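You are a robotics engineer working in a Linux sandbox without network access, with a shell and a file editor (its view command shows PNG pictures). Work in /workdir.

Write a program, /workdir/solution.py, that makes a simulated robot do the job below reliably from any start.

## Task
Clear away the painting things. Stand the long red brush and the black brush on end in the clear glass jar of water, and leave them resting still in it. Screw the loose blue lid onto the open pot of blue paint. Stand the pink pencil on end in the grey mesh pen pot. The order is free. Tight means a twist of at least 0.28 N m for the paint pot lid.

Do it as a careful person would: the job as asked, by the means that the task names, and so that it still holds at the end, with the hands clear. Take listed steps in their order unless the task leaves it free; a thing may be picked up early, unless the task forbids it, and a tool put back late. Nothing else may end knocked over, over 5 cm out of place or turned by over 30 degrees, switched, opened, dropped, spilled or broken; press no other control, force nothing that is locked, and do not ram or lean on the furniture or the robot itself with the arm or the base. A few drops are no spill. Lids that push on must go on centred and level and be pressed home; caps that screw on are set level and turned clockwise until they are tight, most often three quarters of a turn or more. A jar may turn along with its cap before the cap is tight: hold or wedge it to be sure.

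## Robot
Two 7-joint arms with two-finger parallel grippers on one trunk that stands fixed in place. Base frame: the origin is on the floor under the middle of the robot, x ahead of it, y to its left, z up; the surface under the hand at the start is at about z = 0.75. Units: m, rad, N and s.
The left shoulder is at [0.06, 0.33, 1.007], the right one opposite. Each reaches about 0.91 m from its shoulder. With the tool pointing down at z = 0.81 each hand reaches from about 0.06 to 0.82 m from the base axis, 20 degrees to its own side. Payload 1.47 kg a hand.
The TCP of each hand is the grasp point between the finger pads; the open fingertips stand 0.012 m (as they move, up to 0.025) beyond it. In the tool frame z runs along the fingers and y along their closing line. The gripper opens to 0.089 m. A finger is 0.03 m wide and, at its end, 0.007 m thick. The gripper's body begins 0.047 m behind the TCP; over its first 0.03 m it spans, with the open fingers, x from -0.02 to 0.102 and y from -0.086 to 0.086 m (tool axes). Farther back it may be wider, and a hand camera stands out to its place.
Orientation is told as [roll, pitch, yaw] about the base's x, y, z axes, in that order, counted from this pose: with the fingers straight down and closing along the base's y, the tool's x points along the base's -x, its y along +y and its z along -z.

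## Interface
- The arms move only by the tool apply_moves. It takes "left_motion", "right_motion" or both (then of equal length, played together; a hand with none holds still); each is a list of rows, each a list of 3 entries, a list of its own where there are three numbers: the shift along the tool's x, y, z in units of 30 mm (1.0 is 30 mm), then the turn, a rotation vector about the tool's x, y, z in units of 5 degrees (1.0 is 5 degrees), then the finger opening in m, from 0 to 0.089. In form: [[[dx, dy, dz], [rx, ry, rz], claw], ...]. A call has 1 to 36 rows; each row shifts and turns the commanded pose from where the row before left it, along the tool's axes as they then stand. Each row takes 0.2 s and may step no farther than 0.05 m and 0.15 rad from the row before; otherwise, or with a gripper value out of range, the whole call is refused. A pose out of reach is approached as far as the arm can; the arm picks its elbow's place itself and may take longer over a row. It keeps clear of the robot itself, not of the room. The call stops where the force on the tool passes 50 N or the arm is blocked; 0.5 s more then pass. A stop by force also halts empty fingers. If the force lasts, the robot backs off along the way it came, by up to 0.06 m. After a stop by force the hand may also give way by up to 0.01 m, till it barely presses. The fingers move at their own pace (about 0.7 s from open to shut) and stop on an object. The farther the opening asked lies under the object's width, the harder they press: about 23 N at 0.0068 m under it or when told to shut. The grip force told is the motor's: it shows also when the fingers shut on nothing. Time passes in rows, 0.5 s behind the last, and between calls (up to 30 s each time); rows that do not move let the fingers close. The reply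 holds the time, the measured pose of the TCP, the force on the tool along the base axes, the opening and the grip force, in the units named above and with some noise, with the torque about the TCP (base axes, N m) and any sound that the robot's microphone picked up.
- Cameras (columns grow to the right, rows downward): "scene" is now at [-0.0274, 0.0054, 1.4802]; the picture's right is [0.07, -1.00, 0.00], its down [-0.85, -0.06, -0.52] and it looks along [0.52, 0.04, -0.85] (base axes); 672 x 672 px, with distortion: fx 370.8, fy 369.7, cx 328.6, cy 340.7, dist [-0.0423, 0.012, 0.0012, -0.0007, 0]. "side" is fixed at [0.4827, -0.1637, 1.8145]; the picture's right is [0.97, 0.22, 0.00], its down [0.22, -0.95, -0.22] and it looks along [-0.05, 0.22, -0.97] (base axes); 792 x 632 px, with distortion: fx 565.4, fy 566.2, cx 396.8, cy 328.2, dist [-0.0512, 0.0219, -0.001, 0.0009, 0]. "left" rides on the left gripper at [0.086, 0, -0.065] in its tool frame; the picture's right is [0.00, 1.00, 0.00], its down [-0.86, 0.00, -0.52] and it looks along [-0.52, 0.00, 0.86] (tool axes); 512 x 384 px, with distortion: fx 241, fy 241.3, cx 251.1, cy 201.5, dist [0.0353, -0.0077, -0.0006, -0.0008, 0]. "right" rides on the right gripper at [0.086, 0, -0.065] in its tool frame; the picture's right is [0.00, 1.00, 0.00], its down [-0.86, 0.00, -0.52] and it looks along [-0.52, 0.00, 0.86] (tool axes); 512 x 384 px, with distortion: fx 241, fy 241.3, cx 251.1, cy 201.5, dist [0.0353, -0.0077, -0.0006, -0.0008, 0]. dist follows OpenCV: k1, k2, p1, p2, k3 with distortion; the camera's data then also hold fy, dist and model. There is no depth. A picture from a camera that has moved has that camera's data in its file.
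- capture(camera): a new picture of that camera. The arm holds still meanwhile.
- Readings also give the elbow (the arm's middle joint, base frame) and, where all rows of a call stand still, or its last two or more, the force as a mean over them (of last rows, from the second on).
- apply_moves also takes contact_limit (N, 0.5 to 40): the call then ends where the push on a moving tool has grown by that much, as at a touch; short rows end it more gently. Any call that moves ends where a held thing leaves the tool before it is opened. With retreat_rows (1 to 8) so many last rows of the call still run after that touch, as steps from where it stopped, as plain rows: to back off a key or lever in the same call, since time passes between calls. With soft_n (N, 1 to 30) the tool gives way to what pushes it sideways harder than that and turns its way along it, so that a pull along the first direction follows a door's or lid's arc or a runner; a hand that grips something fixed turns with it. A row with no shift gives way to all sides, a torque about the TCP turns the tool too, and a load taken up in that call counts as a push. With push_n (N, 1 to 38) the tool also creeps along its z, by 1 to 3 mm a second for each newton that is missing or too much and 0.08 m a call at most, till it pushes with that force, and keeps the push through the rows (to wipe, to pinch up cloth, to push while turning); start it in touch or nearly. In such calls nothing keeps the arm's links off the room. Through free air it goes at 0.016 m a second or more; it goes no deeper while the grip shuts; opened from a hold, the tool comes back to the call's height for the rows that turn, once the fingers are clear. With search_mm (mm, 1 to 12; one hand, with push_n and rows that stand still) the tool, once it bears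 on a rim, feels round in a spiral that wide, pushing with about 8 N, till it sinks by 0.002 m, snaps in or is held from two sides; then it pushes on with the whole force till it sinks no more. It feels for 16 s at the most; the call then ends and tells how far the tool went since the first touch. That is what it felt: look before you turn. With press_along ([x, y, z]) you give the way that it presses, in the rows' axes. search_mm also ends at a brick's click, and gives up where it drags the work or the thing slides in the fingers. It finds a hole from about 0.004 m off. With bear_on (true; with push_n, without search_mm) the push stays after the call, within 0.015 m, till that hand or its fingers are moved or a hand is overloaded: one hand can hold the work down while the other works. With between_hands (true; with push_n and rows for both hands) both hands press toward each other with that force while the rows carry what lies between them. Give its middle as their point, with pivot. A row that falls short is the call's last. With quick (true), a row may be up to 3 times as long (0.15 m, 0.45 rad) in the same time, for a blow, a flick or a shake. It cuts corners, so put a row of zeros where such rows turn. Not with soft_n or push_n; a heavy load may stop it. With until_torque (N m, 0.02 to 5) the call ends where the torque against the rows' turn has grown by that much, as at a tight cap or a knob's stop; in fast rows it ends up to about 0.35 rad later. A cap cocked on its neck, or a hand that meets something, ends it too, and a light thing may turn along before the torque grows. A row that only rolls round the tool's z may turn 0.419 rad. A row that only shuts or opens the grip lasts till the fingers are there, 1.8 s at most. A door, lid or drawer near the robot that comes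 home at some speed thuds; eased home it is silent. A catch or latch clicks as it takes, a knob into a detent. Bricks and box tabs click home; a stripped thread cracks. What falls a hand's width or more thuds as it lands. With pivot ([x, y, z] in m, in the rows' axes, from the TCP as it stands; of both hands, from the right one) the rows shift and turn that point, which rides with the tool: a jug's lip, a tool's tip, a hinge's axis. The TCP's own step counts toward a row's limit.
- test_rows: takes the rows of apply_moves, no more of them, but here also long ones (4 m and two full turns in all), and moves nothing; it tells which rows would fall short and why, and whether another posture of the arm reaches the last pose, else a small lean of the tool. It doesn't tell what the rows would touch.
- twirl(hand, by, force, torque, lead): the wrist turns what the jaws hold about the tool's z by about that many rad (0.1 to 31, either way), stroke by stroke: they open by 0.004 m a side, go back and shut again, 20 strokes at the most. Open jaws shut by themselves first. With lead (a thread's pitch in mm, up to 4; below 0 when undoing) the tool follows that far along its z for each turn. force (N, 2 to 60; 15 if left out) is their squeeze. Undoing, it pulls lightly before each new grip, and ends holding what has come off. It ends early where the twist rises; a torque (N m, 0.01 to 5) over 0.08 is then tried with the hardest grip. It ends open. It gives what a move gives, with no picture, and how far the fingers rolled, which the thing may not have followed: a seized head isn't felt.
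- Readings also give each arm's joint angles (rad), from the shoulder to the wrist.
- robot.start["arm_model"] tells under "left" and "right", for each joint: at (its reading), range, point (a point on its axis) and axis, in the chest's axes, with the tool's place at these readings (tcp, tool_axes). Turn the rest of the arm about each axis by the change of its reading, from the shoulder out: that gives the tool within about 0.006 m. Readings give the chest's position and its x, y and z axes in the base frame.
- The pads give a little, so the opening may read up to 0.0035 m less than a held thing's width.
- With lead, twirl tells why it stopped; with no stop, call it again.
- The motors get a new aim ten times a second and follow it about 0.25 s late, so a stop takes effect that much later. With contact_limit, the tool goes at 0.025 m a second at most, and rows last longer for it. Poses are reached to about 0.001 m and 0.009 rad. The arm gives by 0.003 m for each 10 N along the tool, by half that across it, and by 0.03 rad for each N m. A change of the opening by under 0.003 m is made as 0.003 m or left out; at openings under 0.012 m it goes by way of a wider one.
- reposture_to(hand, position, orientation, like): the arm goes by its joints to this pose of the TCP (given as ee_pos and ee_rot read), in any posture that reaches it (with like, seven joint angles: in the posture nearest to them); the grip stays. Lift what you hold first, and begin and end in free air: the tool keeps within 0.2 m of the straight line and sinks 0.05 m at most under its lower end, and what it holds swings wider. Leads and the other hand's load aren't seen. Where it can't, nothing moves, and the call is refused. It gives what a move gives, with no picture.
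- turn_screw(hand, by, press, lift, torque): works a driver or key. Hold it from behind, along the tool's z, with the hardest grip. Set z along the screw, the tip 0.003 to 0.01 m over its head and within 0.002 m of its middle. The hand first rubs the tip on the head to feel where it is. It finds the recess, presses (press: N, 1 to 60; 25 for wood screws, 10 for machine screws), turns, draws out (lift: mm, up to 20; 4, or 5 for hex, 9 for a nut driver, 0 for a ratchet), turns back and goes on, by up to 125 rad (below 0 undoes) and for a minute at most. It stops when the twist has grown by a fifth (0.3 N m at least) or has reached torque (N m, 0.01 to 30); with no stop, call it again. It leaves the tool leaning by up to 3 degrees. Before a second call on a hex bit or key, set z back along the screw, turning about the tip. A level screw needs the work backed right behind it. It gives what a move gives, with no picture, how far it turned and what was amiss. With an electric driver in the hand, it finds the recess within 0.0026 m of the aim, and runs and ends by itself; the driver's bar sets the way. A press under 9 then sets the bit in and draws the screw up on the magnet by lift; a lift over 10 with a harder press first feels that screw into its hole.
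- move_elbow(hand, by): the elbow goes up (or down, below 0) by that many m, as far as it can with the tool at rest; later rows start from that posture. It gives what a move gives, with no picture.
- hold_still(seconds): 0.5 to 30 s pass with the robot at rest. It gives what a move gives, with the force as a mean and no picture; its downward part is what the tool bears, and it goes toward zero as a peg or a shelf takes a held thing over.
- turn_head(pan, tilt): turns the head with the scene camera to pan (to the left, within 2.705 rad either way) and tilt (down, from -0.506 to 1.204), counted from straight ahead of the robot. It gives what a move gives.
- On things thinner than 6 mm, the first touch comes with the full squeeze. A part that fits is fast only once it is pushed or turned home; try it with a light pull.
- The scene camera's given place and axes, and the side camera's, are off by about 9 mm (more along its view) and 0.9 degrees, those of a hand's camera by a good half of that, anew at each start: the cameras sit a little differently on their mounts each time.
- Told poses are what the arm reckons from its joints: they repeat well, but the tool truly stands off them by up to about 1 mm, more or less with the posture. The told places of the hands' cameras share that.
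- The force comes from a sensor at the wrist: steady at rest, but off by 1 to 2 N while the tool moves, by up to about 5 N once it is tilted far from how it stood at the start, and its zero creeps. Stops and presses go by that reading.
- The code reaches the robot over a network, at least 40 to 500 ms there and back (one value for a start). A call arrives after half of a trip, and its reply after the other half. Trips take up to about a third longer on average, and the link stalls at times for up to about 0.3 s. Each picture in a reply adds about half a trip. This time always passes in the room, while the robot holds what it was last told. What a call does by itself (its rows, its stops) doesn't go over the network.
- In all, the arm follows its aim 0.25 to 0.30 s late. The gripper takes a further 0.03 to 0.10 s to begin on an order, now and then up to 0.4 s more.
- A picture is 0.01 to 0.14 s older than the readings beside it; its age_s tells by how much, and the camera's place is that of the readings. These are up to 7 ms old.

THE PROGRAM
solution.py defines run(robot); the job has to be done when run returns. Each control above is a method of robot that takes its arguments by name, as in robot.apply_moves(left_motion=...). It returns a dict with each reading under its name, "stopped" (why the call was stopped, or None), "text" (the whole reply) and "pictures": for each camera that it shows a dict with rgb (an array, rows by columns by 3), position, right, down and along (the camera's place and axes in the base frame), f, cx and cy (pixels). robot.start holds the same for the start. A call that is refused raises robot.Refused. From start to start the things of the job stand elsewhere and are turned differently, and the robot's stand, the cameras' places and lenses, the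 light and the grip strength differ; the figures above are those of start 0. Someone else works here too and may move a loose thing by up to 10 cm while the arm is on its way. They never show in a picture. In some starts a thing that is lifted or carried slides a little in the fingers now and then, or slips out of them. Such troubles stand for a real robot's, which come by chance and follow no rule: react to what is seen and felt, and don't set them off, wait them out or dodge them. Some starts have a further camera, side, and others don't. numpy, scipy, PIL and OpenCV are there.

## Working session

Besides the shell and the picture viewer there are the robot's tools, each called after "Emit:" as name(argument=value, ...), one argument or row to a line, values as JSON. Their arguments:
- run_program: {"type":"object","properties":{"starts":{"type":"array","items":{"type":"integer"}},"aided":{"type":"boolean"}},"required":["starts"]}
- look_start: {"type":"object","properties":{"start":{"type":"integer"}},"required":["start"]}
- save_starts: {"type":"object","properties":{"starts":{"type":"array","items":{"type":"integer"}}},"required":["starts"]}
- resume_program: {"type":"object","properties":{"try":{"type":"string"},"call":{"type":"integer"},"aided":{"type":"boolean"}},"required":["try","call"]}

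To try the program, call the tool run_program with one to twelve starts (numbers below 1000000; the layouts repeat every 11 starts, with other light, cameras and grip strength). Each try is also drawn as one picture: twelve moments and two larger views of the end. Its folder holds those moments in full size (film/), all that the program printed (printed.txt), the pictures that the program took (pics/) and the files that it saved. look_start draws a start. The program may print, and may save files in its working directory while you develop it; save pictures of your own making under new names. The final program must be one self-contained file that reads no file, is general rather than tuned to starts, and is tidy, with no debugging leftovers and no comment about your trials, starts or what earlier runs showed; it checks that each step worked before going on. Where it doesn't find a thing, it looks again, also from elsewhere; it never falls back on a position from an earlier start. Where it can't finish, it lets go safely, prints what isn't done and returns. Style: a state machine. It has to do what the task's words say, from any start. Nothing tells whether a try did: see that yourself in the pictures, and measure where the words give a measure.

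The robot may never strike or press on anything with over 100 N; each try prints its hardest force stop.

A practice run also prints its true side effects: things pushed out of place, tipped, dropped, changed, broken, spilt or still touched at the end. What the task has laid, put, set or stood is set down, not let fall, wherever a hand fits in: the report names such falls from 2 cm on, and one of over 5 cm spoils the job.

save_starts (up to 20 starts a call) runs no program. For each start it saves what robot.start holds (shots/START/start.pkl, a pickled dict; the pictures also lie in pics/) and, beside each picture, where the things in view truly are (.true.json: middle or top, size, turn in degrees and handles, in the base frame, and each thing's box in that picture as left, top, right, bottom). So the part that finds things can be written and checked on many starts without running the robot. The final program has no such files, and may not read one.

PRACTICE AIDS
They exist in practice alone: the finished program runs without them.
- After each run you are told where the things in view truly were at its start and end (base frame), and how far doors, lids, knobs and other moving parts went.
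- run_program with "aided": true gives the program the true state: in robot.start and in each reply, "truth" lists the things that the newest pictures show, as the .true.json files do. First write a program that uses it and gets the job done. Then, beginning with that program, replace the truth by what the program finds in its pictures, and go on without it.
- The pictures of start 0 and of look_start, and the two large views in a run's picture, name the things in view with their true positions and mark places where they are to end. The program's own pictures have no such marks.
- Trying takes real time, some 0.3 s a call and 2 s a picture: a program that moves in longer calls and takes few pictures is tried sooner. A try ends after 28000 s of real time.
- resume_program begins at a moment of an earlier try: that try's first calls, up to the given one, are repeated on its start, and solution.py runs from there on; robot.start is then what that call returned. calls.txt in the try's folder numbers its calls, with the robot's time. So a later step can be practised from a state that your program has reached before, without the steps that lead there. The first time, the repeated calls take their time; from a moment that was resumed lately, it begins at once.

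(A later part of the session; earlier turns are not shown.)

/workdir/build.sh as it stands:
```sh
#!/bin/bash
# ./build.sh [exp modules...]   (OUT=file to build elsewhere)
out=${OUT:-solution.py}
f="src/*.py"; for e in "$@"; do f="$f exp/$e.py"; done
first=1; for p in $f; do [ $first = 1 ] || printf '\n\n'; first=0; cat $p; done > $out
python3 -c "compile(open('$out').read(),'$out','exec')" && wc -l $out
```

Emit:
run_program(
  starts=[81,87],
  aided=true,
)

```text
start 81: the program ran to its end; ended at 470 s after 299 calls; force stops 0; side effects: none; picture: runs/032_start81/film.png
truly, at the start (base frame, m): art brush middle [0.595, 0.184, 0.755], turned -14.0 degrees; rinsing jar middle [0.506, -0.05, 0.794], turned -168.0 degrees; paste brush middle [0.641, -0.309, 0.754], turned 35.0 degrees; paint pot middle [0.68, 0.031, 0.775], turned 68.0 degrees; coloured pencil middle [0.724, -0.159, 0.753], turned 3.0 degrees; pen pot middle [0.499, -0.211, 0.799], turned -76.0 degrees; paint pot lid middle [0.55, 0.1, 0.756], turned -90.0 degrees
truly, at the end (base frame, m): art brush middle [0.534, -0.057, 0.851], turned 165.0 degrees; rinsing jar middle [0.506, -0.05, 0.794], turned -168.0 degrees; paste brush middle [0.52, -0.063, 0.832], turned 162.0 degrees; paint pot middle [0.686, 0.032, 0.775], turned 57.0 degrees; coloured pencil middle [0.543, -0.273, 0.815], turned -103.0 degrees; pen pot middle [0.538, -0.28, 0.799], turned -78.0 degrees
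truly, parts that move: black binder clip jaw turns from 0 (shut) to 38 (open) degrees: -0 at the start, -0 to -0 on the way, -0 at the end; black binder clip upper wire turns from 0 (shut) to 160 (open) degrees: -0 at the start, -0 to -0 on the way, -0 at the end; black binder clip lower wire turns from 0 (shut) to 160 (open) degrees: -0 at the start, -0 to -0 on the way, -0 at the end; hot glue rod slides from 0 (shut) to 45 (open) mm: 0 at the start, 0 to 0 on the way, 0 at the end; glue gun switch slides from 0 (shut) to 8 (open) mm: 0 at the start, 0 to 0 on the way, 0 at the end
the lid is tight at a twist of 0.48 N m
done: screw the lid tight onto the paint pot
done: stand the pencil in the pen pot
done: stand the black brush in the jar
done: stand the red brush in the jar

start 87: the program ran to its end; ended at 471 s after 289 calls; force stops 0; side effects: none; picture: runs/032_start87/film.png
truly, at the start (base frame, m): art brush middle [0.444, 0.431, 0.755], turned -44.0 degrees; rinsing jar middle [0.501, 0.025, 0.794], turned 128.0 degrees; paste brush middle [0.644, -0.319, 0.754], turned -178.0 degrees; paint pot middle [0.639, 0.13, 0.775], turned 135.0 degrees; coloured pencil middle [0.656, -0.124, 0.753], turned 136.0 degrees; pen pot middle [0.486, -0.323, 0.799], turned -103.0 degrees; paint pot lid middle [0.5, 0.2, 0.756], turned -90.0 degrees
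truly, at the end (base frame, m): art brush middle [0.507, -0.003, 0.851], turned 96.0 degrees; rinsing jar middle [0.501, 0.025, 0.794], turned 128.0 degrees; paste brush middle [0.494, 0.042, 0.831], turned -78.0 degrees; paint pot middle [0.643, 0.129, 0.775], turned 108.0 degrees; coloured pencil middle [0.489, -0.302, 0.823], turned 80.0 degrees; pen pot middle [0.486, -0.323, 0.799], turned -103.0 degrees
truly, parts that move: black binder clip upper wire turns from 0 (shut) to 160 (open) degrees: -0 at the start, -0 to -0 on the way, -0 at the end; black binder clip jaw turns from 0 (shut) to 38 (open) degrees: -0 at the start, -0 to -0 on the way, -0 at the end; black binder clip lower wire turns from 0 (shut) to 160 (open) degrees: -0 at the start, -0 to -0 on the way, -0 at the end; hot glue rod slides from 0 (shut) to 45 (open) mm: 0 at the start, 0 to 0 on the way, 0 at the end; glue gun switch slides from 0 (shut) to 8 (open) mm: 0 at the start, 0 to 0 on the way, 0 at the end; glue gun trigger slides from 0 (shut) to 10 (open) mm: -0 at the start, -0 to -0 on the way, -0 at the end
the lid is tight at a twist of 0.45 N m
TAKE_STICK: the fingers did not close on the red brush where they should
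done: screw the lid tight onto the paint pot
done: stand the pencil in the pen pot
done: stand the black brush in the jar
done: stand the red brush in the jar
```

```bash
cd /workdir && for s in 81 87; do grep -E 'FEEL|sag|touch|fit_mount|free_place|!!|refresh pen pot|refresh None' runs/032_start$s/log.txt | cut -c1-150; done; ./build.sh trace inject_off
```

```text
  19.7        fit_mount [-4.5  3.   0.6] [-0.49 -0.14  0.21]
  38.2        fit_mount [ 0.8 -2.4  7.9] [-0.59  0.34  0.16]
  53.6 FEEL_TABLE None call 40 cpu 10
  65.0    plan _hover_over_free_place right n 40 rank 0 cost 2.53 route 2.30 [ 0.47   -0.36    0.9003]
  65.0    view 16 right _hover_over_free_place call 44
  65.0        refresh None False lid [  1.6 -10. ]
  77.3        touch sank 12.4 calls 3 F [ 1.6 -0.6  2.1] at [26.1 17.4]
  81.1    plan _hover_over_free_place right n 32 rank 0 cost 2.30 route 1.85 [ 0.62   -0.09    0.9003]
  81.1    view 17 right _hover_over_free_place call 52
  81.1        refresh None False
  93.2        touch sank 12.2 calls 3 F [-0.2  1.1  2. ] at [4.5 9.1]
  96.3        sag right 2.1 at [ 0.6201 -0.0899  0.8982]
 102.8    plan _hover_over_free_place left n 48 rank 0 cost 2.50 route 2.26 [0.47   0.33   0.9003]
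 102.8    view 18 left _hover_over_free_place call 63
 102.8        refresh None False
 115.0        touch sank 14.1 calls 3 F [-1.8  0.5  2.9] at [-30.   -6.7]
 118.3        sag left 0.2 at [0.4704 0.3301 0.9001]
 156.3        touch sank 10.0 calls 14 F [-1.3  0.8  4. ] at [-2.4  0. ]
 246.7        touch sank 12.7 calls 3 F [ 0.  -0.1  2.3] at [20. 15.]
 259.7        refresh pen pot True pen pot [2.5 1.9]
 299.0        touch sank 12.7 calls 3 F [1.3 0.1 2.4] at [52.4 -9.5]
 306.2    plan _hover_over_free_place right n 48 rank 0 cost 1.65 route 1.27 [ 0.62   -0.12    0.9014]
 306.2    view 37 right _hover_over_free_place call 201
 306.2        refresh None False
 330.6 FEEL_TABLE black brush call 215 cpu 32
 354.1        touch sank 12.7 calls 3 F [ 0.  -1.2  2.8] at [12.5 -8.3]
 404.9        touch sank 13.4 calls 3 F [-0.3  0.1  2.5] at [ -8. -16.]
 453.8 FEEL_TABLE red brush call 293 cpu 45
  19.5        fit_mount [-2.8 -2.9 -1.6] [-0.06 -0.18  0.12]
  38.3        fit_mount [-4.3  1.5 19.7] [0.74 0.15 0.02]
  55.2 FEEL_TABLE None call 40 cpu 9
  66.5    plan _hover_over_free_place right n 47 rank 0 cost 1.51 route 1.34 [ 0.47   -0.18    0.9003]
  66.5    view 16 right _hover_over_free_place call 44
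  66.5        refresh None False
  79.2        touch sank 15.3 calls 3 F [-0.9 -0.4  2.2] at [-30.  15.]
  82.4        sag right -0.4 at [ 0.4702 -0.1802  0.9003]
  89.6    plan _hover_over_free_place left n 46 rank 0 cost 2.94 route 2.70 [0.47   0.3    0.9003]
  89.6    view 17 left _hover_over_free_place call 55
  89.6        refresh None False
 102.8        touch sank 14.4 calls 3 F [-0.9  0.2  2.7] at [-14.8 -14.8]
 106.0        sag left 0.2 at [0.4696 0.2997 0.8999]
 145.4        touch sank 8.9 calls 14 F [-1.2  1.   4.4] at [  2.3 -20.5]
 241.1        touch sank 13.2 calls 3 F [-0.2 -0.5  2.2] at [21.7  8.7]
 253.4        refresh pen pot True pen pot [ 0.7 -1.5]
 292.1        touch sank 13.0 calls 3 F [-0.1 -0.5  2.1] at [13.  17.4]
 345.8        touch sank 12.8 calls 3 F [-1.7  0.3  2.5] at [-7.7 -7.7]
 347.3 !! Setback('the fingers did not close on the red brush where they should')
 375.0 FEEL_TABLE red brush call 236 cpu 32
 396.1        touch sank 13.6 calls 3 F [1.2 0.2 2.2] at [ 34.8 -17.4]
 454.9 FEEL_TABLE red brush call 283 cpu 41
2325 solution.py
```

Emit:
run_program(
  starts=[33,34,35,36,37,38,39,40,41,42,43],
  aided=true,
)

```text
start 33: the program ran to its end; ended at 565 s after 305 calls; force stops 0; side effects: none; picture: runs/033_start33/film.png
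truly, at the start (base frame, m): art brush middle [0.508, 0.383, 0.755], turned 42.0 degrees; rinsing jar middle [0.44, 0.105, 0.794], turned 127.0 degrees; paste brush middle [0.569, -0.177, 0.754], turned 178.0 degrees; paint pot middle [0.689, 0.089, 0.775], turned 27.0 degrees; coloured pencil middle [0.718, -0.114, 0.753], turned -123.0 degrees; pen pot middle [0.574, -0.26, 0.799], turned -142.0 degrees; paint pot lid middle [0.5, 0.2, 0.756], turned -90.0 degrees
truly, at the end (base frame, m): art brush middle [0.445, 0.076, 0.851], turned 95.0 degrees; rinsing jar middle [0.44, 0.105, 0.794], turned 127.0 degrees; paste brush middle [0.431, 0.121, 0.831], turned -76.0 degrees; paint pot middle [0.695, 0.087, 0.775], turned 16.0 degrees; coloured pencil middle [0.574, -0.237, 0.825], turned 80.0 degrees; pen pot middle [0.574, -0.26, 0.799], turned -142.0 degrees
truly, parts that move: black binder clip upper wire turns from 0 (shut) to 160 (open) degrees: -0 at the start, -0 to -0 on the way, -0 at the end; black binder clip jaw turns from 0 (shut) to 38 (open) degrees: -0 at the start, -0 to -0 on the way, -0 at the end; black binder clip lower wire turns from 0 (shut) to 160 (open) degrees: -0 at the start, -0 to -0 on the way, -0 at the end; hot glue rod slides from 0 (shut) to 45 (open) mm: 0 at the start, 0 to 0 on the way, 0 at the end; glue gun switch slides from 0 (shut) to 8 (open) mm: 0 at the start, 0 to 0 on the way, 0 at the end; glue gun trigger slides from 0 (shut) to 10 (open) mm: -0 at the start, -0 to -0 on the way, -0 at the end
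offsets {'left': ([0.1, -0.5, 3.4], 14.6), 'right': ([-2.0, 1.7, 3.8], -11.3)}
the lid is tight at a twist of 0.46 N m
done: screw the lid tight onto the paint pot
done: stand the pencil in the pen pot
done: stand the black brush in the jar
done: stand the red brush in the jar

start 34: the program ran to its end; ended at 463 s after 278 calls; force stops 0; side effects: none; picture: runs/033_start34/film.png
truly, at the start (base frame, m): art brush middle [0.589, 0.292, 0.755], turned -98.0 degrees; rinsing jar middle [0.496, -0.029, 0.794], turned -99.0 degrees; paste brush middle [0.503, -0.431, 0.754], turned -5.0 degrees; paint pot middle [0.642, 0.085, 0.775], turned 151.0 degrees; coloured pencil middle [0.697, -0.035, 0.753], turned -33.0 degrees; pen pot middle [0.566, -0.221, 0.799], turned -149.0 degrees; paint pot lid middle [0.5, 0.15, 0.756], turned -90.0 degrees; paper swim ring middle [0.685, -0.265, 0.75], its own corners [[0.674, -0.254, 0.75], [0.674, -0.276, 0.75], [0.696, -0.276, 0.75], [0.696, -0.254, 0.75]], 100% lying open; paper swim ring middle [0.68, -0.335, 0.75], its own corners [[0.669, -0.324, 0.75], [0.669, -0.346, 0.75], [0.691, -0.346, 0.75], [0.691, -0.325, 0.75]], 100% lying open
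truly, at the end (base frame, m): art brush middle [0.519, -0.046, 0.853], turned 125.0 degrees; rinsing jar middle [0.496, -0.029, 0.794], turned -99.0 degrees; paste brush middle [0.499, -0.011, 0.831], turned -100.0 degrees; paint pot middle [0.639, 0.079, 0.775], turned 115.0 degrees; coloured pencil middle [0.57, -0.214, 0.815], turned -95.0 degrees; pen pot middle [0.566, -0.221, 0.799], turned -149.0 degrees
truly, parts that move: black binder clip upper wire turns from 0 (shut) to 160 (open) degrees: -0 at the start, -0 to -0 on the way, -0 at the end; black binder clip jaw turns from 0 (shut) to 38 (open) degrees: -0 at the start, -0 to -0 on the way, -0 at the end; black binder clip lower wire turns from 0 (shut) to 160 (open) degrees: -0 at the start, -0 to -0 on the way, -0 at the end; hot glue rod slides from 0 (shut) to 45 (open) mm: 0 at the start, 0 to 0 on the way, 0 at the end; glue gun switch slides from 0 (shut) to 8 (open) mm: 0 at the start, 0 to 0 on the way, 0 at the end; glue gun trigger slides from 0 (shut) to 10 (open) mm: -0 at the start, -0 to -0 on the way, -0 at the end
offsets {'left': ([0.1, -0.5, 3.4], 14.6), 'right': ([-2.0, 1.7, 3.8], -11.3)}
the lid is tight at a twist of 0.47 N m
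done: screw the lid tight onto the paint pot
done: stand the pencil in the pen pot
done: stand the black brush in the jar
done: stand the red brush in the jar

start 35: the program ran to its end; ended at 492 s after 322 calls; force stops 0; side effects: none; picture: runs/033_start35/film.png
truly, at the start (base frame, m): art brush middle [0.624, 0.241, 0.755], turned 137.0 degrees; rinsing jar middle [0.669, -0.089, 0.794], turned 104.0 degrees; paste brush middle [0.63, -0.512, 0.754], turned -43.0 degrees; paint pot middle [0.555, -0.061, 0.775], turned 73.0 degrees; coloured pencil middle [0.746, -0.196, 0.753], turned -27.0 degrees; pen pot middle [0.604, -0.33, 0.799], turned -2.0 degrees; paint pot lid middle [0.55, 0.1, 0.756], turned -90.0 degrees; paper swim ring middle [0.735, -0.315, 0.75], its own corners [[0.724, -0.304, 0.75], [0.724, -0.326, 0.75], [0.746, -0.326, 0.75], [0.746, -0.304, 0.75]], 100% lying open; paper swim ring middle [0.73, -0.385, 0.75], its own corners [[0.719, -0.374, 0.75], [0.719, -0.396, 0.75], [0.741, -0.396, 0.75], [0.741, -0.375, 0.75]], 100% lying open
truly, at the end (base frame, m): art brush middle [0.645, -0.105, 0.851], turned 32.0 degrees; rinsing jar middle [0.669, -0.089, 0.794], turned 104.0 degrees; paste brush middle [0.688, -0.088, 0.832], turned -156.0 degrees; paint pot middle [0.552, -0.065, 0.775], turned 57.0 degrees; coloured pencil middle [0.602, -0.321, 0.815], turned -105.0 degrees; pen pot middle [0.604, -0.33, 0.799], turned -2.0 degrees
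truly, parts that move: black binder clip jaw turns from 0 (shut) to 38 (open) degrees: -0 at the start, -0 to -0 on the way, -0 at the end; black binder clip upper wire turns from 0 (shut) to 160 (open) degrees: -0 at the start, -0 to -0 on the way, -0 at the end; black binder clip lower wire turns from 0 (shut) to 160 (open) degrees: -0 at the start, -0 to -0 on the way, -0 at the end; hot glue rod slides from 0 (shut) to 45 (open) mm: 0 at the start, 0 to 0 on the way, 0 at the end; glue gun switch slides from 0 (shut) to 8 (open) mm: 0 at the start, 0 to 0 on the way, 0 at the end; glue gun trigger slides from 0 (shut) to 10 (open) mm: -0 at the start, -0 to -0 on the way, -0 at the end
offsets {'left': ([0.1, -0.5, 3.4], 14.6), 'right': ([-2.0, 1.7, 3.8], -11.3)}
the lid is tight at a twist of 0.45 N m
STAND_STICK: found no way to the jar
done: screw the lid tight onto the paint pot
done: stand the pencil in the pen pot
done: stand the black brush in the jar
done: stand the red brush in the jar

start 36: the program ran to its end; ended at 641 s after 381 calls; force stops 0; side effects: none; picture: runs/033_start36/film.png
truly, at the start (base frame, m): art brush middle [0.564, 0.3, 0.755], turned 51.0 degrees; rinsing jar middle [0.695, -0.025, 0.794], turned -170.0 degrees; paste brush middle [0.542, -0.378, 0.754], turned 133.0 degrees; paint pot middle [0.435, -0.009, 0.775], turned 68.0 degrees; coloured pencil middle [0.688, -0.178, 0.753], turned -143.0 degrees; pen pot middle [0.417, -0.242, 0.799], turned 93.0 degrees; paint pot lid middle [0.5, 0.15, 0.756], turned -90.0 degrees; paper swim ring middle [0.685, -0.265, 0.75], its own corners [[0.674, -0.254, 0.75], [0.674, -0.276, 0.75], [0.696, -0.276, 0.75], [0.696, -0.254, 0.75]], 100% lying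 open; paper swim ring middle [0.68, -0.335, 0.75], its own corners [[0.669, -0.324, 0.75], [0.669, -0.346, 0.75], [0.691, -0.346, 0.75], [0.691, -0.325, 0.75]], 100% lying open
truly, at the end (base frame, m): art brush middle [0.716, -0.045, 0.851], turned 144.0 degrees; rinsing jar middle [0.695, -0.025, 0.794], turned -170.0 degrees; paste brush middle [0.701, -0.008, 0.831], turned -93.0 degrees; paint pot middle [0.429, -0.028, 0.775], turned 26.0 degrees; coloured pencil middle [0.415, -0.262, 0.823], turned -99.0 degrees; pen pot middle [0.417, -0.242, 0.799], turned 93.0 degrees
truly, parts that move: black binder clip upper wire turns from 0 (shut) to 160 (open) degrees: -0 at the start, -0 to -0 on the way, -0 at the end; black binder clip jaw turns from 0 (shut) to 38 (open) degrees: -0 at the start, -0 to -0 on the way, -0 at the end; black binder clip lower wire turns from 0 (shut) to 160 (open) degrees: -0 at the start, -0 to -0 on the way, -0 at the end; hot glue rod slides from 0 (shut) to 45 (open) mm: 0 at the start, 0 to 0 on the way, 0 at the end; glue gun switch slides from 0 (shut) to 8 (open) mm: 0 at the start, 0 to 0 on the way, 0 at the end
offsets {'left': ([0.1, -0.5, 3.4], 14.6), 'right': ([-2.0, 1.7, 3.8], -11.3)}
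TIGHTEN: the lid does not sit right on the pot
the lid is tight at a twist of 0.51 N m
TAKE_STICK: the left arm was stopped: stopped in row 4 (left hand): the held thing left the tool; the commanded pose is now the measured one
done: screw the lid tight onto the paint pot
done: stand the pencil in the pen pot
done: stand the black brush in the jar
done: stand the red brush in the jar

start 37: the program ran to its end; ended at 483 s after 266 calls; force stops 0; side effects: none; picture: runs/033_start37/film.png
truly, at the start (base frame, m): art brush middle [0.595, 0.184, 0.755], turned -14.0 degrees; rinsing jar middle [0.506, -0.05, 0.794], turned -168.0 degrees; paste brush middle [0.641, -0.309, 0.754], turned 35.0 degrees; paint pot middle [0.68, 0.031, 0.775], turned 68.0 degrees; coloured pencil middle [0.724, -0.159, 0.753], turned 3.0 degrees; pen pot middle [0.499, -0.211, 0.799], turned -76.0 degrees; paint pot lid middle [0.55, 0.1, 0.756], turned -90.0 degrees
truly, at the end (base frame, m): art brush middle [0.534, -0.059, 0.851], turned 151.0 degrees; rinsing jar middle [0.506, -0.05, 0.794], turned -168.0 degrees; paste brush middle [0.521, -0.062, 0.831], turned 159.0 degrees; paint pot middle [0.681, 0.034, 0.775], turned 59.0 degrees; coloured pencil middle [0.503, -0.203, 0.815], turned -96.0 degrees; pen pot middle [0.499, -0.211, 0.799], turned -76.0 degrees
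truly, parts that move: black binder clip jaw turns from 0 (shut) to 38 (open) degrees: -0 at the start, -0 to -0 on the way, -0 at the end; black binder clip upper wire turns from 0 (shut) to 160 (open) degrees: -0 at the start, -0 to -0 on the way, -0 at the end; black binder clip lower wire turns from 0 (shut) to 160 (open) degrees: -0 at the start, -0 to -0 on the way, -0 at the end; glue gun trigger slides from 0 (shut) to 10 (open) mm: -0 at the start, -0 to -0 on the way, -0 at the end
offsets {'left': ([0.1, -0.5, 3.4], 14.6), 'right': ([-2.0, 1.7, 3.8], -11.3)}
the lid is tight at a twist of 0.39 N m
done: screw the lid tight onto the paint pot
done: stand the pencil in the pen pot
done: stand the black brush in the jar
done: stand the red brush in the jar

start 38: the program ran to its end; ended at 410 s after 284 calls; force stops 0; side effects: none; picture: runs/033_start38/film.png
truly, at the start (base frame, m): art brush middle [0.538, 0.423, 0.755], turned 93.0 degrees; rinsing jar middle [0.601, 0.029, 0.794], turned 52.0 degrees; paste brush middle [0.446, -0.266, 0.754], turned -133.0 degrees; paint pot middle [0.462, 0.041, 0.775], turned 94.0 degrees; coloured pencil middle [0.693, -0.139, 0.753], turned 5.0 degrees; pen pot middle [0.441, -0.092, 0.799], turned -64.0 degrees; paint pot lid middle [0.5, 0.2, 0.756], turned -90.0 degrees
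truly, at the end (base frame, m): art brush middle [0.602, 0.0, 0.851], turned 87.0 degrees; rinsing jar middle [0.601, 0.029, 0.794], turned 52.0 degrees; paste brush middle [0.594, 0.047, 0.831], turned -84.0 degrees; paint pot middle [0.466, 0.039, 0.775], turned 79.0 degrees; coloured pencil middle [0.439, -0.084, 0.815], turned -82.0 degrees; pen pot middle [0.441, -0.092, 0.799], turned -64.0 degrees
truly, parts that move: black binder clip upper wire turns from 0 (shut) to 160 (open) degrees: -0 at the start, -0 to -0 on the way, -0 at the end; black binder clip jaw turns from 0 (shut) to 38 (open) degrees: -0 at the start, -0 to -0 on the way, -0 at the end; black binder clip lower wire turns from 0 (shut) to 160 (open) degrees: -0 at the start, -0 to -0 on the way, -0 at the end; hot glue rod slides from 0 (shut) to 45 (open) mm: 0 at the start, 0 to 0 on the way, 0 at the end
offsets {'left': ([0.1, -0.5, 3.4], 14.6), 'right': ([-2.0, 1.7, 3.8], -11.3)}
the lid is tight at a twist of 0.49 N m
done: screw the lid tight onto the paint pot
done: stand the pencil in the pen pot
done: stand the black brush in the jar
done: stand the red brush in the jar

start 39: the program ran to its end; ended at 622 s after 381 calls; force stops 0; side effects: none; picture: runs/033_start39/film.png
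truly, at the start (base frame, m): art brush middle [0.656, 0.194, 0.755], turned -4.0 degrees; rinsing jar middle [0.533, -0.192, 0.794], turned 69.0 degrees; paste brush middle [0.517, -0.507, 0.754], turned -15.0 degrees; paint pot middle [0.529, -0.029, 0.775], turned 31.0 degrees; coloured pencil middle [0.752, -0.223, 0.753], turned 66.0 degrees; pen pot middle [0.607, -0.412, 0.799], turned 81.0 degrees; paint pot lid middle [0.55, 0.1, 0.756], turned -90.0 degrees
truly, at the end (base frame, m): art brush middle [0.552, -0.215, 0.852], turned 114.0 degrees; rinsing jar middle [0.534, -0.193, 0.794], turned 71.0 degrees; paste brush middle [0.536, -0.175, 0.831], turned -99.0 degrees; paint pot middle [0.532, -0.034, 0.775], turned -14.0 degrees; coloured pencil middle [0.617, -0.417, 0.817], turned 4.0 degrees; pen pot middle [0.607, -0.412, 0.799], turned 81.0 degrees
truly, parts that move: black binder clip jaw turns from 0 (shut) to 38 (open) degrees: -0 at the start, -0 to -0 on the way, -0 at the end; black binder clip upper wire turns from 0 (shut) to 160 (open) degrees: -0 at the start, -0 to -0 on the way, -0 at the end; black binder clip lower wire turns from 0 (shut) to 160 (open) degrees: -0 at the start, -0 to -0 on the way, -0 at the end; hot glue rod slides from 0 (shut) to 45 (open) mm: 0 at the start, 0 to 0 on the way, 0 at the end; glue gun trigger slides from 0 (shut) to 10 (open) mm: -0 at the start, -0 to -0 on the way, -0 at the end; glue gun switch slides from 0 (shut) to 8 (open) mm: 0 at the start, 0 to 0 on the way, 0 at the end
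offsets {'left': ([0.1, -0.5, 3.4], 14.6), 'right': ([-2.0, 1.7, 3.8], -11.3)}
the lid is tight at a twist of 0.41 N m
STAND_STICK: found no way to the pen pot
TAKE_STICK: the fingers did not close on the black brush where they should
done: screw the lid tight onto the paint pot
done: stand the pencil in the pen pot
done: stand the black brush in the jar
done: stand the red brush in the jar

start 40: the program ran to its end; ended at 419 s after 290 calls; force stops 0; side effects: none; picture: runs/033_start40/film.png
truly, at the start (base frame, m): art brush middle [0.589, 0.325, 0.755], turned 140.0 degrees; rinsing jar middle [0.541, 0.112, 0.794], turned -32.0 degrees; paste brush middle [0.349, -0.348, 0.754], turned 99.0 degrees; paint pot middle [0.375, 0.041, 0.775], turned -140.0 degrees; coloured pencil middle [0.6, -0.134, 0.753], turned -138.0 degrees; pen pot middle [0.421, -0.175, 0.799], turned 29.0 degrees; paint pot lid middle [0.45, 0.15, 0.756], turned -90.0 degrees
truly, at the end (base frame, m): art brush middle [0.561, 0.091, 0.851], turned 141.0 degrees; rinsing jar middle [0.541, 0.112, 0.794], turned -32.0 degrees; paste brush middle [0.559, 0.108, 0.832], turned 151.0 degrees; paint pot middle [0.373, 0.04, 0.775], turned -171.0 degrees; coloured pencil middle [0.43, -0.194, 0.823], turned -58.0 degrees; pen pot middle [0.421, -0.175, 0.799], turned 29.0 degrees
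truly, parts that move: black binder clip upper wire turns from 0 (shut) to 160 (open) degrees: -0 at the start, -0 to -0 on the way, -0 at the end; black binder clip jaw turns from 0 (shut) to 38 (open) degrees: -0 at the start, -0 to -0 on the way, -0 at the end; black binder clip lower wire turns from 0 (shut) to 160 (open) degrees: -0 at the start, -0 to -0 on the way, -0 at the end
offsets {'left': ([0.1, -0.5, 3.4], 14.6), 'right': ([-2.0, 1.7, 3.8], -11.3)}
the lid is tight at a twist of 0.48 N m
done: screw the lid tight onto the paint pot
done: stand the pencil in the pen pot
done: stand the black brush in the jar
done: stand the red brush in the jar

start 41: the program ran to its end; ended at 497 s after 282 calls; force stops 0; side effects: none; picture: runs/033_start41/film.png
truly, at the start (base frame, m): art brush middle [0.516, 0.374, 0.755], turned -162.0 degrees; rinsing jar middle [0.548, 0.021, 0.794], turned -39.0 degrees; paste brush middle [0.371, -0.052, 0.754], turned 53.0 degrees; paint pot middle [0.392, 0.093, 0.775], turned 125.0 degrees; coloured pencil middle [0.605, -0.087, 0.753], turned 2.0 degrees; pen pot middle [0.457, -0.271, 0.799], turned 2.0 degrees; paint pot lid middle [0.45, 0.2, 0.756], turned -90.0 degrees
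truly, at the end (base frame, m): art brush middle [0.539, -0.006, 0.851], turned 79.0 degrees; rinsing jar middle [0.548, 0.021, 0.794], turned -39.0 degrees; paste brush middle [0.549, 0.002, 0.831], turned 78.0 degrees; paint pot middle [0.393, 0.087, 0.775], turned 113.0 degrees; coloured pencil middle [0.463, -0.264, 0.815], turned -100.0 degrees; pen pot middle [0.457, -0.271, 0.799], turned 2.0 degrees
truly, parts that move: black binder clip upper wire turns from 0 (shut) to 160 (open) degrees: -0 at the start, -0 to -0 on the way, -0 at the end; black binder clip jaw turns from 0 (shut) to 38 (open) degrees: -0 at the start, -0 to -0 on the way, -0 at the end; black binder clip lower wire turns from 0 (shut) to 160 (open) degrees: -0 at the start, -0 to -0 on the way, -0 at the end; hot glue rod slides from 0 (shut) to 45 (open) mm: 0 at the start, 0 to 0 on the way, 0 at the end; glue gun trigger slides from 0 (shut) to 10 (open) mm: -0 at the start, -0 to -0 on the way, -0 at the end
offsets {'left': ([0.1, -0.5, 3.4], 14.6), 'right': ([-2.0, 1.7, 3.8], -11.3)}
the lid is tight at a twist of 0.48 N m
done: screw the lid tight onto the paint pot
done: stand the pencil in the pen pot
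done: stand the black brush in the jar
done: stand the red brush in the jar

start 42: the program ran to its end; ended at 416 s after 273 calls; force stops 0; side effects: none; picture: runs/033_start42/film.png
truly, at the start (base frame, m): art brush middle [0.544, 0.334, 0.755], turned 170.0 degrees; rinsing jar middle [0.631, 0.051, 0.794], turned 173.0 degrees; paste brush middle [0.531, -0.249, 0.754], turned 71.0 degrees; paint pot middle [0.483, 0.069, 0.775], turned 36.0 degrees; coloured pencil middle [0.673, -0.076, 0.753], turned 60.0 degrees; pen pot middle [0.376, -0.125, 0.799], turned 66.0 degrees; paint pot lid middle [0.45, 0.2, 0.756], turned -90.0 degrees; paper swim ring middle [0.635, -0.215, 0.75], its own corners [[0.624, -0.204, 0.75], [0.624, -0.226, 0.75], [0.646, -0.226, 0.75], [0.646, -0.204, 0.75]], 100% lying open; paper swim ring middle [0.63, -0.285, 0.75], its own corners [[0.619, -0.274, 0.75], [0.619, -0.296, 0.75], [0.641, -0.296, 0.75], [0.641, -0.275, 0.75]], 100% lying open
truly, at the end (base frame, m): art brush middle [0.654, 0.033, 0.851], turned 142.0 degrees; rinsing jar middle [0.631, 0.051, 0.794], turned 173.0 degrees; paste brush middle [0.64, 0.034, 0.831], turned 138.0 degrees; paint pot middle [0.481, 0.059, 0.775], turned 17.0 degrees; coloured pencil middle [0.382, -0.131, 0.815], turned 125.0 degrees; pen pot middle [0.376, -0.125, 0.799], turned 66.0 degrees
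truly, parts that move: black binder clip upper wire turns from 0 (shut) to 160 (open) degrees: -0 at the start, -0 to -0 on the way, -0 at the end; black binder clip jaw turns from 0 (shut) to 38 (open) degrees: -0 at the start, -0 to -0 on the way, -0 at the end; black binder clip lower wire turns from 0 (shut) to 160 (open) degrees: -0 at the start, -0 to -0 on the way, -0 at the end; hot glue rod slides from 0 (shut) to 45 (open) mm: 0 at the start, 0 to 0 on the way, 0 at the end; glue gun switch slides from 0 (shut) to 8 (open) mm: 0 at the start, 0 to 0 on the way, 0 at the end; glue gun trigger slides from 0 (shut) to 10 (open) mm: -0 at the start, -0 to -0 on the way, -0 at the end
offsets {'left': ([0.1, -0.5, 3.4], 14.6), 'right': ([-2.0, 1.7, 3.8], -11.3)}
the lid is tight at a twist of 0.50 N m
done: screw the lid tight onto the paint pot
done: stand the pencil in the pen pot
done: stand the black brush in the jar
done: stand the red brush in the jar

start 43: the program ran to its end; ended at 708 s after 401 calls; force stops 0; side effects: none; picture: runs/033_start43/film.png
truly, at the start (base frame, m): art brush middle [0.444, 0.431, 0.755], turned -44.0 degrees; rinsing jar middle [0.501, 0.025, 0.794], turned 127.0 degrees; paste brush middle [0.644, -0.319, 0.754], turned -178.0 degrees; paint pot middle [0.639, 0.13, 0.775], turned 135.0 degrees; coloured pencil middle [0.656, -0.124, 0.753], turned 136.0 degrees; pen pot middle [0.486, -0.323, 0.799], turned -103.0 degrees; paper swim ring middle [0.685, -0.215, 0.75], its own corners [[0.674, -0.204, 0.75], [0.674, -0.226, 0.75], [0.696, -0.226, 0.75], [0.696, -0.204, 0.75]], 100% lying open; paint pot lid middle [0.5, 0.2, 0.756], turned -90.0 degrees; paper swim ring middle [0.68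, -0.285, 0.75], its own corners [[0.669, -0.274, 0.75], [0.669, -0.296, 0.75], [0.691, -0.296, 0.75], [0.691, -0.275, 0.75]], 100% lying open
truly, at the end (base frame, m): art brush middle [0.506, -0.004, 0.851], turned 91.0 degrees; rinsing jar middle [0.501, 0.025, 0.794], turned 127.0 degrees; paste brush middle [0.493, 0.041, 0.831], turned -73.0 degrees; paint pot middle [0.645, 0.126, 0.775], turned 106.0 degrees; coloured pencil middle [0.493, -0.311, 0.817], turned 87.0 degrees; pen pot middle [0.487, -0.321, 0.799], turned -104.0 degrees
truly, parts that move: black binder clip upper wire turns from 0 (shut) to 160 (open) degrees: -0 at the start, -0 to -0 on the way, -0 at the end; black binder clip jaw turns from 0 (shut) to 38 (open) degrees: -0 at the start, -0 to -0 on the way, -0 at the end; black binder clip lower wire turns from 0 (shut) to 160 (open) degrees: -0 at the start, -0 to -0 on the way, -0 at the end; hot glue rod slides from 0 (shut) to 45 (open) mm: 0 at the start, 0 to 0 on the way, 0 at the end; glue gun switch slides from 0 (shut) to 8 (open) mm: 0 at the start, 0 to 0 on the way, 0 at the end; glue gun trigger slides from 0 (shut) to 10 (open) mm: -0 at the start, -0 to -0 on the way, -0 at the end
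offsets {'left': ([0.1, -0.5, 3.4], 14.6), 'right': ([-2.0, 1.7, 3.8], -11.3)}
the lid is tight at a twist of 0.47 N m
TAKE_STICK: the red brush has been moved along its length
TAKE_STICK: the red brush has been moved along its length
TAKE_STICK: the red brush has been moved along its length
TAKE_STICK: the red brush has been moved along its length
TAKE_STICK: the red brush has been moved along its length
done: screw the lid tight onto the paint pot
done: stand the pencil in the pen pot
done: stand the black brush in the jar
done: stand the red brush in the jar
```

```bash
cd /workdir && ./build.sh >/dev/null; for s in 33 34 35 36 37 38 39 40 41 42 43; do echo "== $s $(grep -E ' sag ' runs/033_start$s/log.txt | awk '{printf "%s %s  ",$3,$4}') touches: $(grep -E 'touch sank' runs/033_start$s/log.txt | awk '{printf "%s(%s) ",$4,$6}')"; grep -E 'twist' runs/033_start$s/log.txt | cut -c1-200;  done; grep -A28 -m1 ' TIGHTEN' runs/033_start36/log.txt | cut -c1-160; grep -E 'red brush|_pick' runs/033_start43/log.txt | cut -c1-150 | grep -vE 'CALIB|SURVEY|FEEL|CHOOSE|RECOVER|scene'
```

```text
== 33 right 3.4  left 3.5   touches: 11.3(3) 11.1(3) 11.8(3) 11.0(4) 9.6(5) 13.3(3) 13.4(3) 14.1(3) 13.9(3) 
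 268.4        twist 17 turner [ 0.08  0.08 -0.    0.07  0.06  0.08  0.18  0.31  0.38  0.39 -0.01  0.44] holder [-0.18 -0.16 -0.11 -0.17 -0.15 -0.16 -0.27 -0.38 -0.46 -0.46 -0.09 -0.55]
== 34 right 3.8  left 3.4   touches: 10.8(3) 10.6(4) 11.7(3) 10.6(4) 9.0(5) 13.2(3) 13.3(3) 13.5(3) 
 255.6        twist 24 turner [0.06 0.08 0.03 0.18 0.26 0.32 0.31 0.35 0.4  0.44 0.4  0.48] holder [-0.13 -0.15 -0.07 -0.2  -0.32 -0.35 -0.36 -0.4  -0.41 -0.51 -0.49 -0.57]
== 35 right 3.7  left 3.1   touches: 10.7(3) 11.1(3) 11.9(3) 11.0(4) 10.6(8) 13.8(3) 13.7(3) 13.4(3) 13.5(3) 
 219.5        twist 18 turner [ 0.07 -0.01  0.03  0.05  0.06  0.06  0.18  0.26 -0.01  0.33  0.37  0.44] holder [-0.08 -0.03 -0.08 -0.08 -0.09 -0.09 -0.2  -0.31 -0.01 -0.4  -0.41 -0.46]
== 36 right 4.0  left 3.5   touches: 11.0(3) 10.2(4) 11.3(3) 11.0(3) 4.4(5) 2.2(5) 8.3(5) 13.8(3) 13.8(4) 13.6(3) 12.5(3) 
 283.9        twist 25 turner [0.19 0.01 0.25 0.28 0.34 0.34 0.41 0.44 0.44 0.08 0.15 0.07] holder [-0.28 -0.1  -0.33 -0.34 -0.36 -0.44 -0.48 -0.54 -0.54 -0.16 -0.2  -0.12]
 369.1        twist 4 turner [-0.02  0.21  0.39  0.5 ] holder [-0.05 -0.31 -0.48 -0.55]
== 37 right 4.7  left 2.9   touches: 9.8(3) 9.4(3) 11.6(4) 11.7(3) 9.5(5) 13.6(3) 13.4(3) 12.8(3) 
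 255.4        twist 16 turner [ 0.05  0.05  0.06 -0.02  0.02  0.03  0.17  0.24  0.27  0.28  0.38  0.39] holder [ 0.17  0.15  0.15  0.24  0.21  0.18  0.07  0.   -0.05 -0.04 -0.12 -0.14]
== 38 right 3.8  left 3.2   touches: 10.9(3) 10.7(3) 11.8(3) 11.6(3) 8.2(5) 12.8(3) 13.3(3) 13.6(3) 
 226.8        twist 24 turner [0.06 0.08 0.06 0.01 0.14 0.26 0.33 0.36 0.01 0.41 0.43 0.5 ] holder [-0.03 -0.08 -0.08 -0.03 -0.2  -0.34 -0.37 -0.41 -0.02 -0.42 -0.44 -0.51]
== 39 right 3.7  left 3.3   touches: 10.6(3) 10.5(3) 10.9(3) 11.6(3) 9.2(5) 14.2(3) 13.2(3) 13.6(3) 12.8(4) 13.5(3) 
 238.5        twist 31 turner [0.06 0.02 0.09 0.06 0.16 0.14 0.03 0.27 0.32 0.36 0.43 0.46] holder [-0.54 -0.53 -0.57 -0.54 -0.66 -0.64 -0.53 -0.74 -0.81 -0.87 -0.95 -0.92]
== 40 right 4.0  left 3.4   touches: 10.3(3) 10.6(3) 11.2(3) 11.8(3) 9.0(14) 13.1(3) 13.4(3) 13.2(3) 
 231.1        twist 22 turner [ 0.04  0.04  0.04  0.05 -0.03  0.17  0.27  0.29  0.32  0.36  0.39  0.45] holder [-0.05 -0.08 -0.05 -0.06 -0.   -0.18 -0.25 -0.31 -0.35 -0.38 -0.4  -0.47]
== 41 right 4.4  left 2.9   touches: 9.4(3) 10.3(3) 11.8(3) 12.2(3) 9.0(5) 13.3(4) 13.8(3) 13.8(3) 
 254.6        twist 22 turner [0.09 0.19 0.23 0.25 0.28 0.28 0.01 0.32 0.37 0.39 0.43 0.46] holder [-0.19 -0.29 -0.33 -0.38 -0.39 -0.39 -0.03 -0.36 -0.41 -0.45 -0.47 -0.53]
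== 42 right 3.6  left 3.3   touches: 11.0(3) 10.7(3) 11.0(3) 11.0(3) 9.6(5) 13.6(3) 12.8(4) 13.3(3) 
 220.3        twist 22 turner [0.06 0.11 0.19 0.21 0.01 0.28 0.3  0.35 0.38 0.4  0.45 0.52] holder [-0.07 -0.09 -0.16 -0.2  -0.01 -0.24 -0.27 -0.28 -0.36 -0.36 -0.45 -0.5 ]
== 43 right 4.1  left 3.5   touches: 10.0(3) 10.4(3) 11.4(3) 10.8(4) 10.2(5) 14.3(3) 13.1(3) 13.8(3) 13.1(3) 12.7(3) 13.5(3) 13.7(3) 13.0(3) 
 224.8        twist 23 turner [0.06 0.08 0.1  0.01 0.22 0.26 0.3  0.33 0.39 0.4  0.46 0.51] holder [-0.06 -0.07 -0.1  -0.06 -0.27 -0.31 -0.33 -0.37 -0.42 -0.44 -0.49 -0.51]
 217.5 TIGHTEN lid call 128 cpu 18
 230.2    view 29 right tighten call 136
 230.2        refresh closed pot True closed pot [-1.5  6. ]
 239.8    view 30 right tighten call 141
 239.8        refresh closed pot True closed pot [-2.7  0.6]
 283.9        twist 25 turner [0.19 0.01 0.25 0.28 0.34 0.34 0.41 0.44 0.44 0.08 0.15 0.07] holder [-0.28 -0.1  -0.33 -0.34 -0.36 -0.44 -0.48 -0.54 -0.54 -0.16 
 293.2    view 31 right sits_right call 183
 293.2        fit_lid none
 293.2 !! Setback('the lid does not sit right on the pot')
 293.2 RECOVER lid call 183 cpu 20
 305.1 CALIBRATE lid call 189 cpu 20
 305.1 SURVEY lid call 189 cpu 20
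 310.5    view 32 left look_down call 192
 313.6    view 33 left look_down call 194
 319.0    view 34 right look_down call 197
 321.9    view 35 right look_down call 199
 321.9    scene jar [ 0.697 -0.024] pen pot [ 0.419 -0.244] closed pot [ 0.432 -0.031] | pencil [ 0.689 -0.177] black brush [ 0.546 -0.379] red brush [0.565 0.2
 321.9 FEEL_TABLE lid call 199 cpu 28
 321.9 CHOOSE lid call 199 cpu 28
 321.9 INSPECT_LID lid call 199 cpu 28
 334.8    plan reach_for right n 28 rank 0 cost -3.22 route -3.49 [1.7453 3.4907]
 334.8    view 36 right reach_for call 202
 334.8        refresh closed pot True closed pot [-1.9  3.2]
 334.8    view 37 right sits_right call 203
 334.8        fit_lid z 53.0 tilt 0.3 from guess [ 0.2 -0.7 -1. ] err [-0.   0.5 -1. ] lid-pot true [0. 0.]
 334.8 TIGHTEN lid call 203 cpu 30
 349.6    view 38 right tighten call 210
 349.6        refresh closed pot True closed pot [0.1 2. ]
 358.9    view 39 right tighten call 215
 114.9        refresh None False red brush [69.4 19.8  0. ]
 247.8    view 29 right _pick call 167
 298.6    view 38 right _pick call 202
 332.5 TAKE_STICK red brush call 225 cpu 30
 341.5        refresh red brush True red brush [ 5.8 -5.5  0. ]
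 352.4    view 46 left _pick call 236
 352.4 !! Setback('the red brush has been moved along its length')
 380.1 TAKE_STICK red brush call 250 cpu 38
 393.2        refresh red brush True red brush [ 1.1 -4.5  0. ]
 404.1    view 52 left _pick call 261
 404.1 !! Setback('the red brush has been moved along its length')
 437.0 TAKE_STICK red brush call 275 cpu 45
 449.2        refresh red brush True red brush [ 0.5 -2.1  0. ]
 460.6    view 58 left _pick call 286
 460.6 !! Setback('the red brush has been moved along its length')
 492.9 TAKE_STICK red brush call 300 cpu 52
 506.1        refresh red brush True red brush [ 3.  -5.7  0. ]
 517.0    view 64 left _pick call 311
 517.0 !! Setback('the red brush has been moved along its length')
 547.8 TAKE_STICK red brush call 325 cpu 60
 562.0        refresh red brush True red brush [ 1.  -4.5  0. ]
 573.0    view 70 left _pick call 336
 573.0 !! Setback('the red brush has been moved along its length')
 606.5 TAKE_STICK red brush call 350 cpu 67
 622.3        refresh red brush True red brush [ 0.8 -2.   0. ]
 633.2    view 76 left _pick call 361
 634.7 STAND_STICK red brush call 362 cpu 68
 663.6 CHECK_STICK red brush call 379 cpu 70
 689.5 FINISH red brush call 395 cpu 77
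```

```bash
cd /workdir && cat src/55_stickfinding.py
```

```text
# ----------------------------------------------------------------------- finding sticks

SHADES = {"pink": (0.03, 0.09, 0.42), "red": (-0.5, -0.43, 0.41), "black": (-0.88, 0.31, 0.01),
          "metal": (-0.15, 0.29, 0.0), "hair": (-0.47, -0.34, -0.04)}
Pattern = namedtuple("Pattern", "places radii shades weights")


def pattern(name, parts):
    """Probes along a stick's parts, and past its ends, where nothing like its handle may be.

    A part has a start and an end (shares of the length), a radius at each (shares of the largest) and a shade."""
    length, radius = STICKS[name].length, STICKS[name].radius
    rows = [(place * length, size * radius, *SHADES[shade], 1.0) for start, end, first, last, shade in parts
            for place, size in np.linspace((start, first), (end, last), 1 + math.ceil((end - start) * length / 0.005))]
    rows += [(place, *rows[-1][1:5], -1.0) for past in (0.003, 0.008, 0.014) for place in (-past, length + past)]
    rows = np.array(rows)
    return Pattern(rows[:, 0], rows[:, 1], rows[:, 2:5] / SHADE_SPREAD, rows[:, 5] / np.sum(rows[:, 5] > 0))


def brush_parts(handle):
    return ((0.04, 0.10, 0.4, 0.6, "hair"), (0.125, 0.24, 0.6, 0.72, "metal"),
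            (0.26, 0.39, 0.8, 1.0, handle), (0.415, 0.99, 1.0, 0.42, handle))


PATTERNS = {
    "pencil": pattern("pencil", ((0.013, 0.027, 0.15, 0.2, "pink"), (0.127, 0.987, 1.0, 1.0, "pink"))),
    "black brush": pattern("black brush", brush_parts("black")),
    "red brush": pattern("red brush", brush_parts("red")),
}


def stick_width(name, from_foot):
    places, radii, _, weights = PATTERNS[name]
    return 2 * np.interp(from_foot, places[weights > 0], radii[weights > 0])


def is_red(shades):
    return shades[..., 2:] > 0.4 * SHADES["red"][2] / SHADE_SPREAD[2]


def stick_match(view, name, feet, directions, flipped=False):
    """How much better a stick in each of these places explains the picture than its surroundings do; 1 at most."""
    places, radii, shades, weights = PATTERNS[name]
    points = feet[:, None] + (STICKS[name].length - places if flipped else places)[:, None] * directions[:, None]
    pixels = view.project(points)
    normals = unit(view.project(points + 0.001 * directions[:, None]) - pixels)[..., ::-1] * (-1, 1)
    half = (radii * view.focal[0] / np.maximum(view.camera.local(points)[..., 2], 0.03))[..., None]
    inside, left, right = sample(view.shades, pixels + np.multiply.outer((0, -1, 1), (1.15 * half + 3) * normals))
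    shown = view.shows(points, pixels)
    if name == "black brush":
        # The red brush may lean right beside it or in front of it.
        left, right = np.where(is_red(left), right, left), np.where(is_red(right), left, right)
        shown &= ~is_red(inside)[..., 0]
    cover = erf(half / 1.9)
    expected = cover * shades + (1 - cover) * (left + right) / 2
    dim = expected + 0.7 * cover * np.abs(directions[:, None, 2:]) * SHADOW
    within = np.minimum(*(segment_distance(inside, expected, lit) for lit in (glaring(expected), dim))) ** 2
    without = segment_distance(inside, left, right) ** 2
    doubt = 1.2 + 0.5 * np.sum((left - right) ** 2, axis=-1)
    evidence = np.maximum((without - within) / (without + within + doubt), np.where(weights > 0, -0.3, 0.0))
    return (evidence * shown) @ weights


def stick_sighting(name, scores, feet, directions):
    k = scores.argmax()
    return Sighting(scores[k], Stick(feet[k], feet[k] + STICKS[name].length * directions[k]))


def handle_spots(view, name):
    """Places on the table where something narrow has the handle's shade, the likeliest first."""
    shade = PATTERNS[name].shades[-1]
    likeness = 1 - segment_distance(cv2.blur(view.shades, (2, 2)), shade, glaring(shade)) / np.linalg.norm(shade)
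    narrow = cv2.morphologyEx(np.maximum(likeness, 0), cv2.MORPH_TOPHAT, np.ones((17, 17)))
    pixels = np.argwhere(narrow > 0.3)[np.argsort(-narrow[narrow > 0.3]), ::-1]
    spots = view.on_level(pixels, STICKS[name].radius)
    spots = spots[on_table(spots) & view.shows(spots, pixels)]
    return spots[np.sort(np.unique(np.round(spots / 0.006), axis=0, return_index=True)[1])]


def lying(name, rows):
    """The feet and directions of sticks on the table, from rows of their middles and headings."""
    directions = np.column_stack([np.cos(rows[:, 2]), np.sin(rows[:, 2]), np.zeros(len(rows))])
    middles = np.column_stack([rows[:, :2], np.full(len(rows), TABLE + 0.85 * STICKS[name].radius)])
    return middles - directions * STICKS[name].length / 2, directions


def find_lying(view, name, near=None, least=0.45):
    """The best sighting of the stick on the table, if need be not far from where it was, or None."""
    def match(rows, kind=name):
        return stick_match(view, kind, *lying(kind, rows)) * on_table(rows)

    spots = handle_spots(view, name)
    if near is not None:
        spots = spots[segment_distance(spots, *near) < FARTHEST_MOVE]
    if not len(spots):
        return None
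    rows = np.array([(*spot[:2], angle) for spot in spots[:250] for angle in around(6)])
    _, lines = climb(match, best_few(match(rows), rows, (0.015, 0.015, 0.3), 8), (0.0015, 0.0015, 0.025), 4)
    lines = [np.array([(x + by * math.cos(angle), y + by * math.sin(angle), angle + turn)
                       for by in np.arange(-0.09, 0.09, 0.002) for turn in (0, math.pi)]) for x, y, angle in lines]
    lines = [rows for rows in lines if max(STICKS, key=lambda kind: match(rows, kind).max()) == name]
    if not lines:
        return None
    rows = np.vstack(lines)
    scores, rows = climb(match, best_few(match(rows), rows, (0.004, 0.004, 0.1), 6), (0.001, 0.001, 0.012), 6)
    seen = stick_sighting(name, scores, *lying(name, rows))
    return seen if seen.score > least else None


def standing_match(views, name, feet, directions):
    """The views' sum of stick_match. The pencil may stand on either end."""
    return np.max([sum(stick_match(view, name, feet, directions, flipped) for view in views)
                   for flipped in (False, True)[:1 + STICKS[name].either_end]], axis=0)


def find_standing(views, name, xy, least=0.25):
    """The stick as it best fits all the views if it stands in its vessel at that place, or None."""
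    vessel = ROUNDS[STICKS[name].vessel]
    room = vessel.bore - 0.5 * STICKS[name].radius

    def standing(rows):
        offsets = rows.reshape(-1, 2, 2)
        offsets = room * offsets / np.maximum(np.linalg.norm(offsets, axis=2, keepdims=True), 1.0)
        feet, mouths = (at_height(xy, height) + offsets[:, k] @ np.eye(3)[:2]
                        for k, height in enumerate((vessel.floor, vessel.height)))
        return feet, unit(mouths - feet)

    def match(rows):
        feet, directions = standing(rows)
        return standing_match(views, name, feet, directions) - 0.2 * (directions[:, 2] - 0.85)

    feet = np.vstack([ring(0.0, 1.0, 24), ring(0.0, 0.6, 14), ring(0.0, 0.25, 5)])[:, :2]
    rows = np.array([(*foot, *mouth) for foot in feet for mouth in ring(0.0, 0.95, 60)[:, :2]])
    scores, rows = climb(match, best_few(match(rows), rows, 0.3, 6), (0.12, 0.12, 0.07, 0.07), 6)
    seen = stick_sighting(name, scores, *standing(rows))
    return seen if seen.score > least else None


def off_lengthwise(view, name, stick, flipped):
    """Whether the picture shows the stick well away from that place, along its own line."""
    offsets = np.arange(-0.12, 0.121, 0.002)
    scores = stick_match(view, name, stick.point(offsets), np.tile(stick.direction, (len(offsets), 1)), flipped)
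    return scores.max() > 0.08 + max(0.02, scores[np.abs(offsets) < 0.011].max())


def find_held(view, name, tool, guess, flipped, least=0.17):
    """The stick between the fingers of the hand at that pose, in its tool frame, or None. It may have slid."""
    def held(rows):
        directions = np.column_stack([np.cos(rows[:, 0]), np.zeros(len(rows)), np.sin(rows[:, 0])])
        return np.outer(rows[:, 1], UP) - rows[:, 2:] * directions, directions

    def match(rows):
        feet, directions = held(rows)
        return (stick_match(view, name, tool.world(feet), directions @ tool.R.T, flipped)
                - 0.5 * np.linalg.norm(feet - guess.foot, axis=1))

    grip = -guess.foot[0] / guess.direction[0]
    rows = np.array([(angle, depth, grip) for angle in np.radians(np.arange(-60, 61, 1.5))
                     for depth in np.arange(0.0, 0.029, 0.002)])
    _, rows = climb(match, best_few(match(rows), rows, (0.1, 0.006, 1), 5), (0.015, 0.001, 0), 3)
    rows = np.vstack([rows + (0, 0, by) for by in np.arange(-0.03, 0.031, 0.002)])
    scores, rows = climb(match, best_few(match(rows), rows, (0.05, 0.004, 0.004), 4), (0.01, 0.001, 0.001), 5)
    seen = stick_sighting(name, scores, *held(rows))
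    return seen if seen.score > least else None
```

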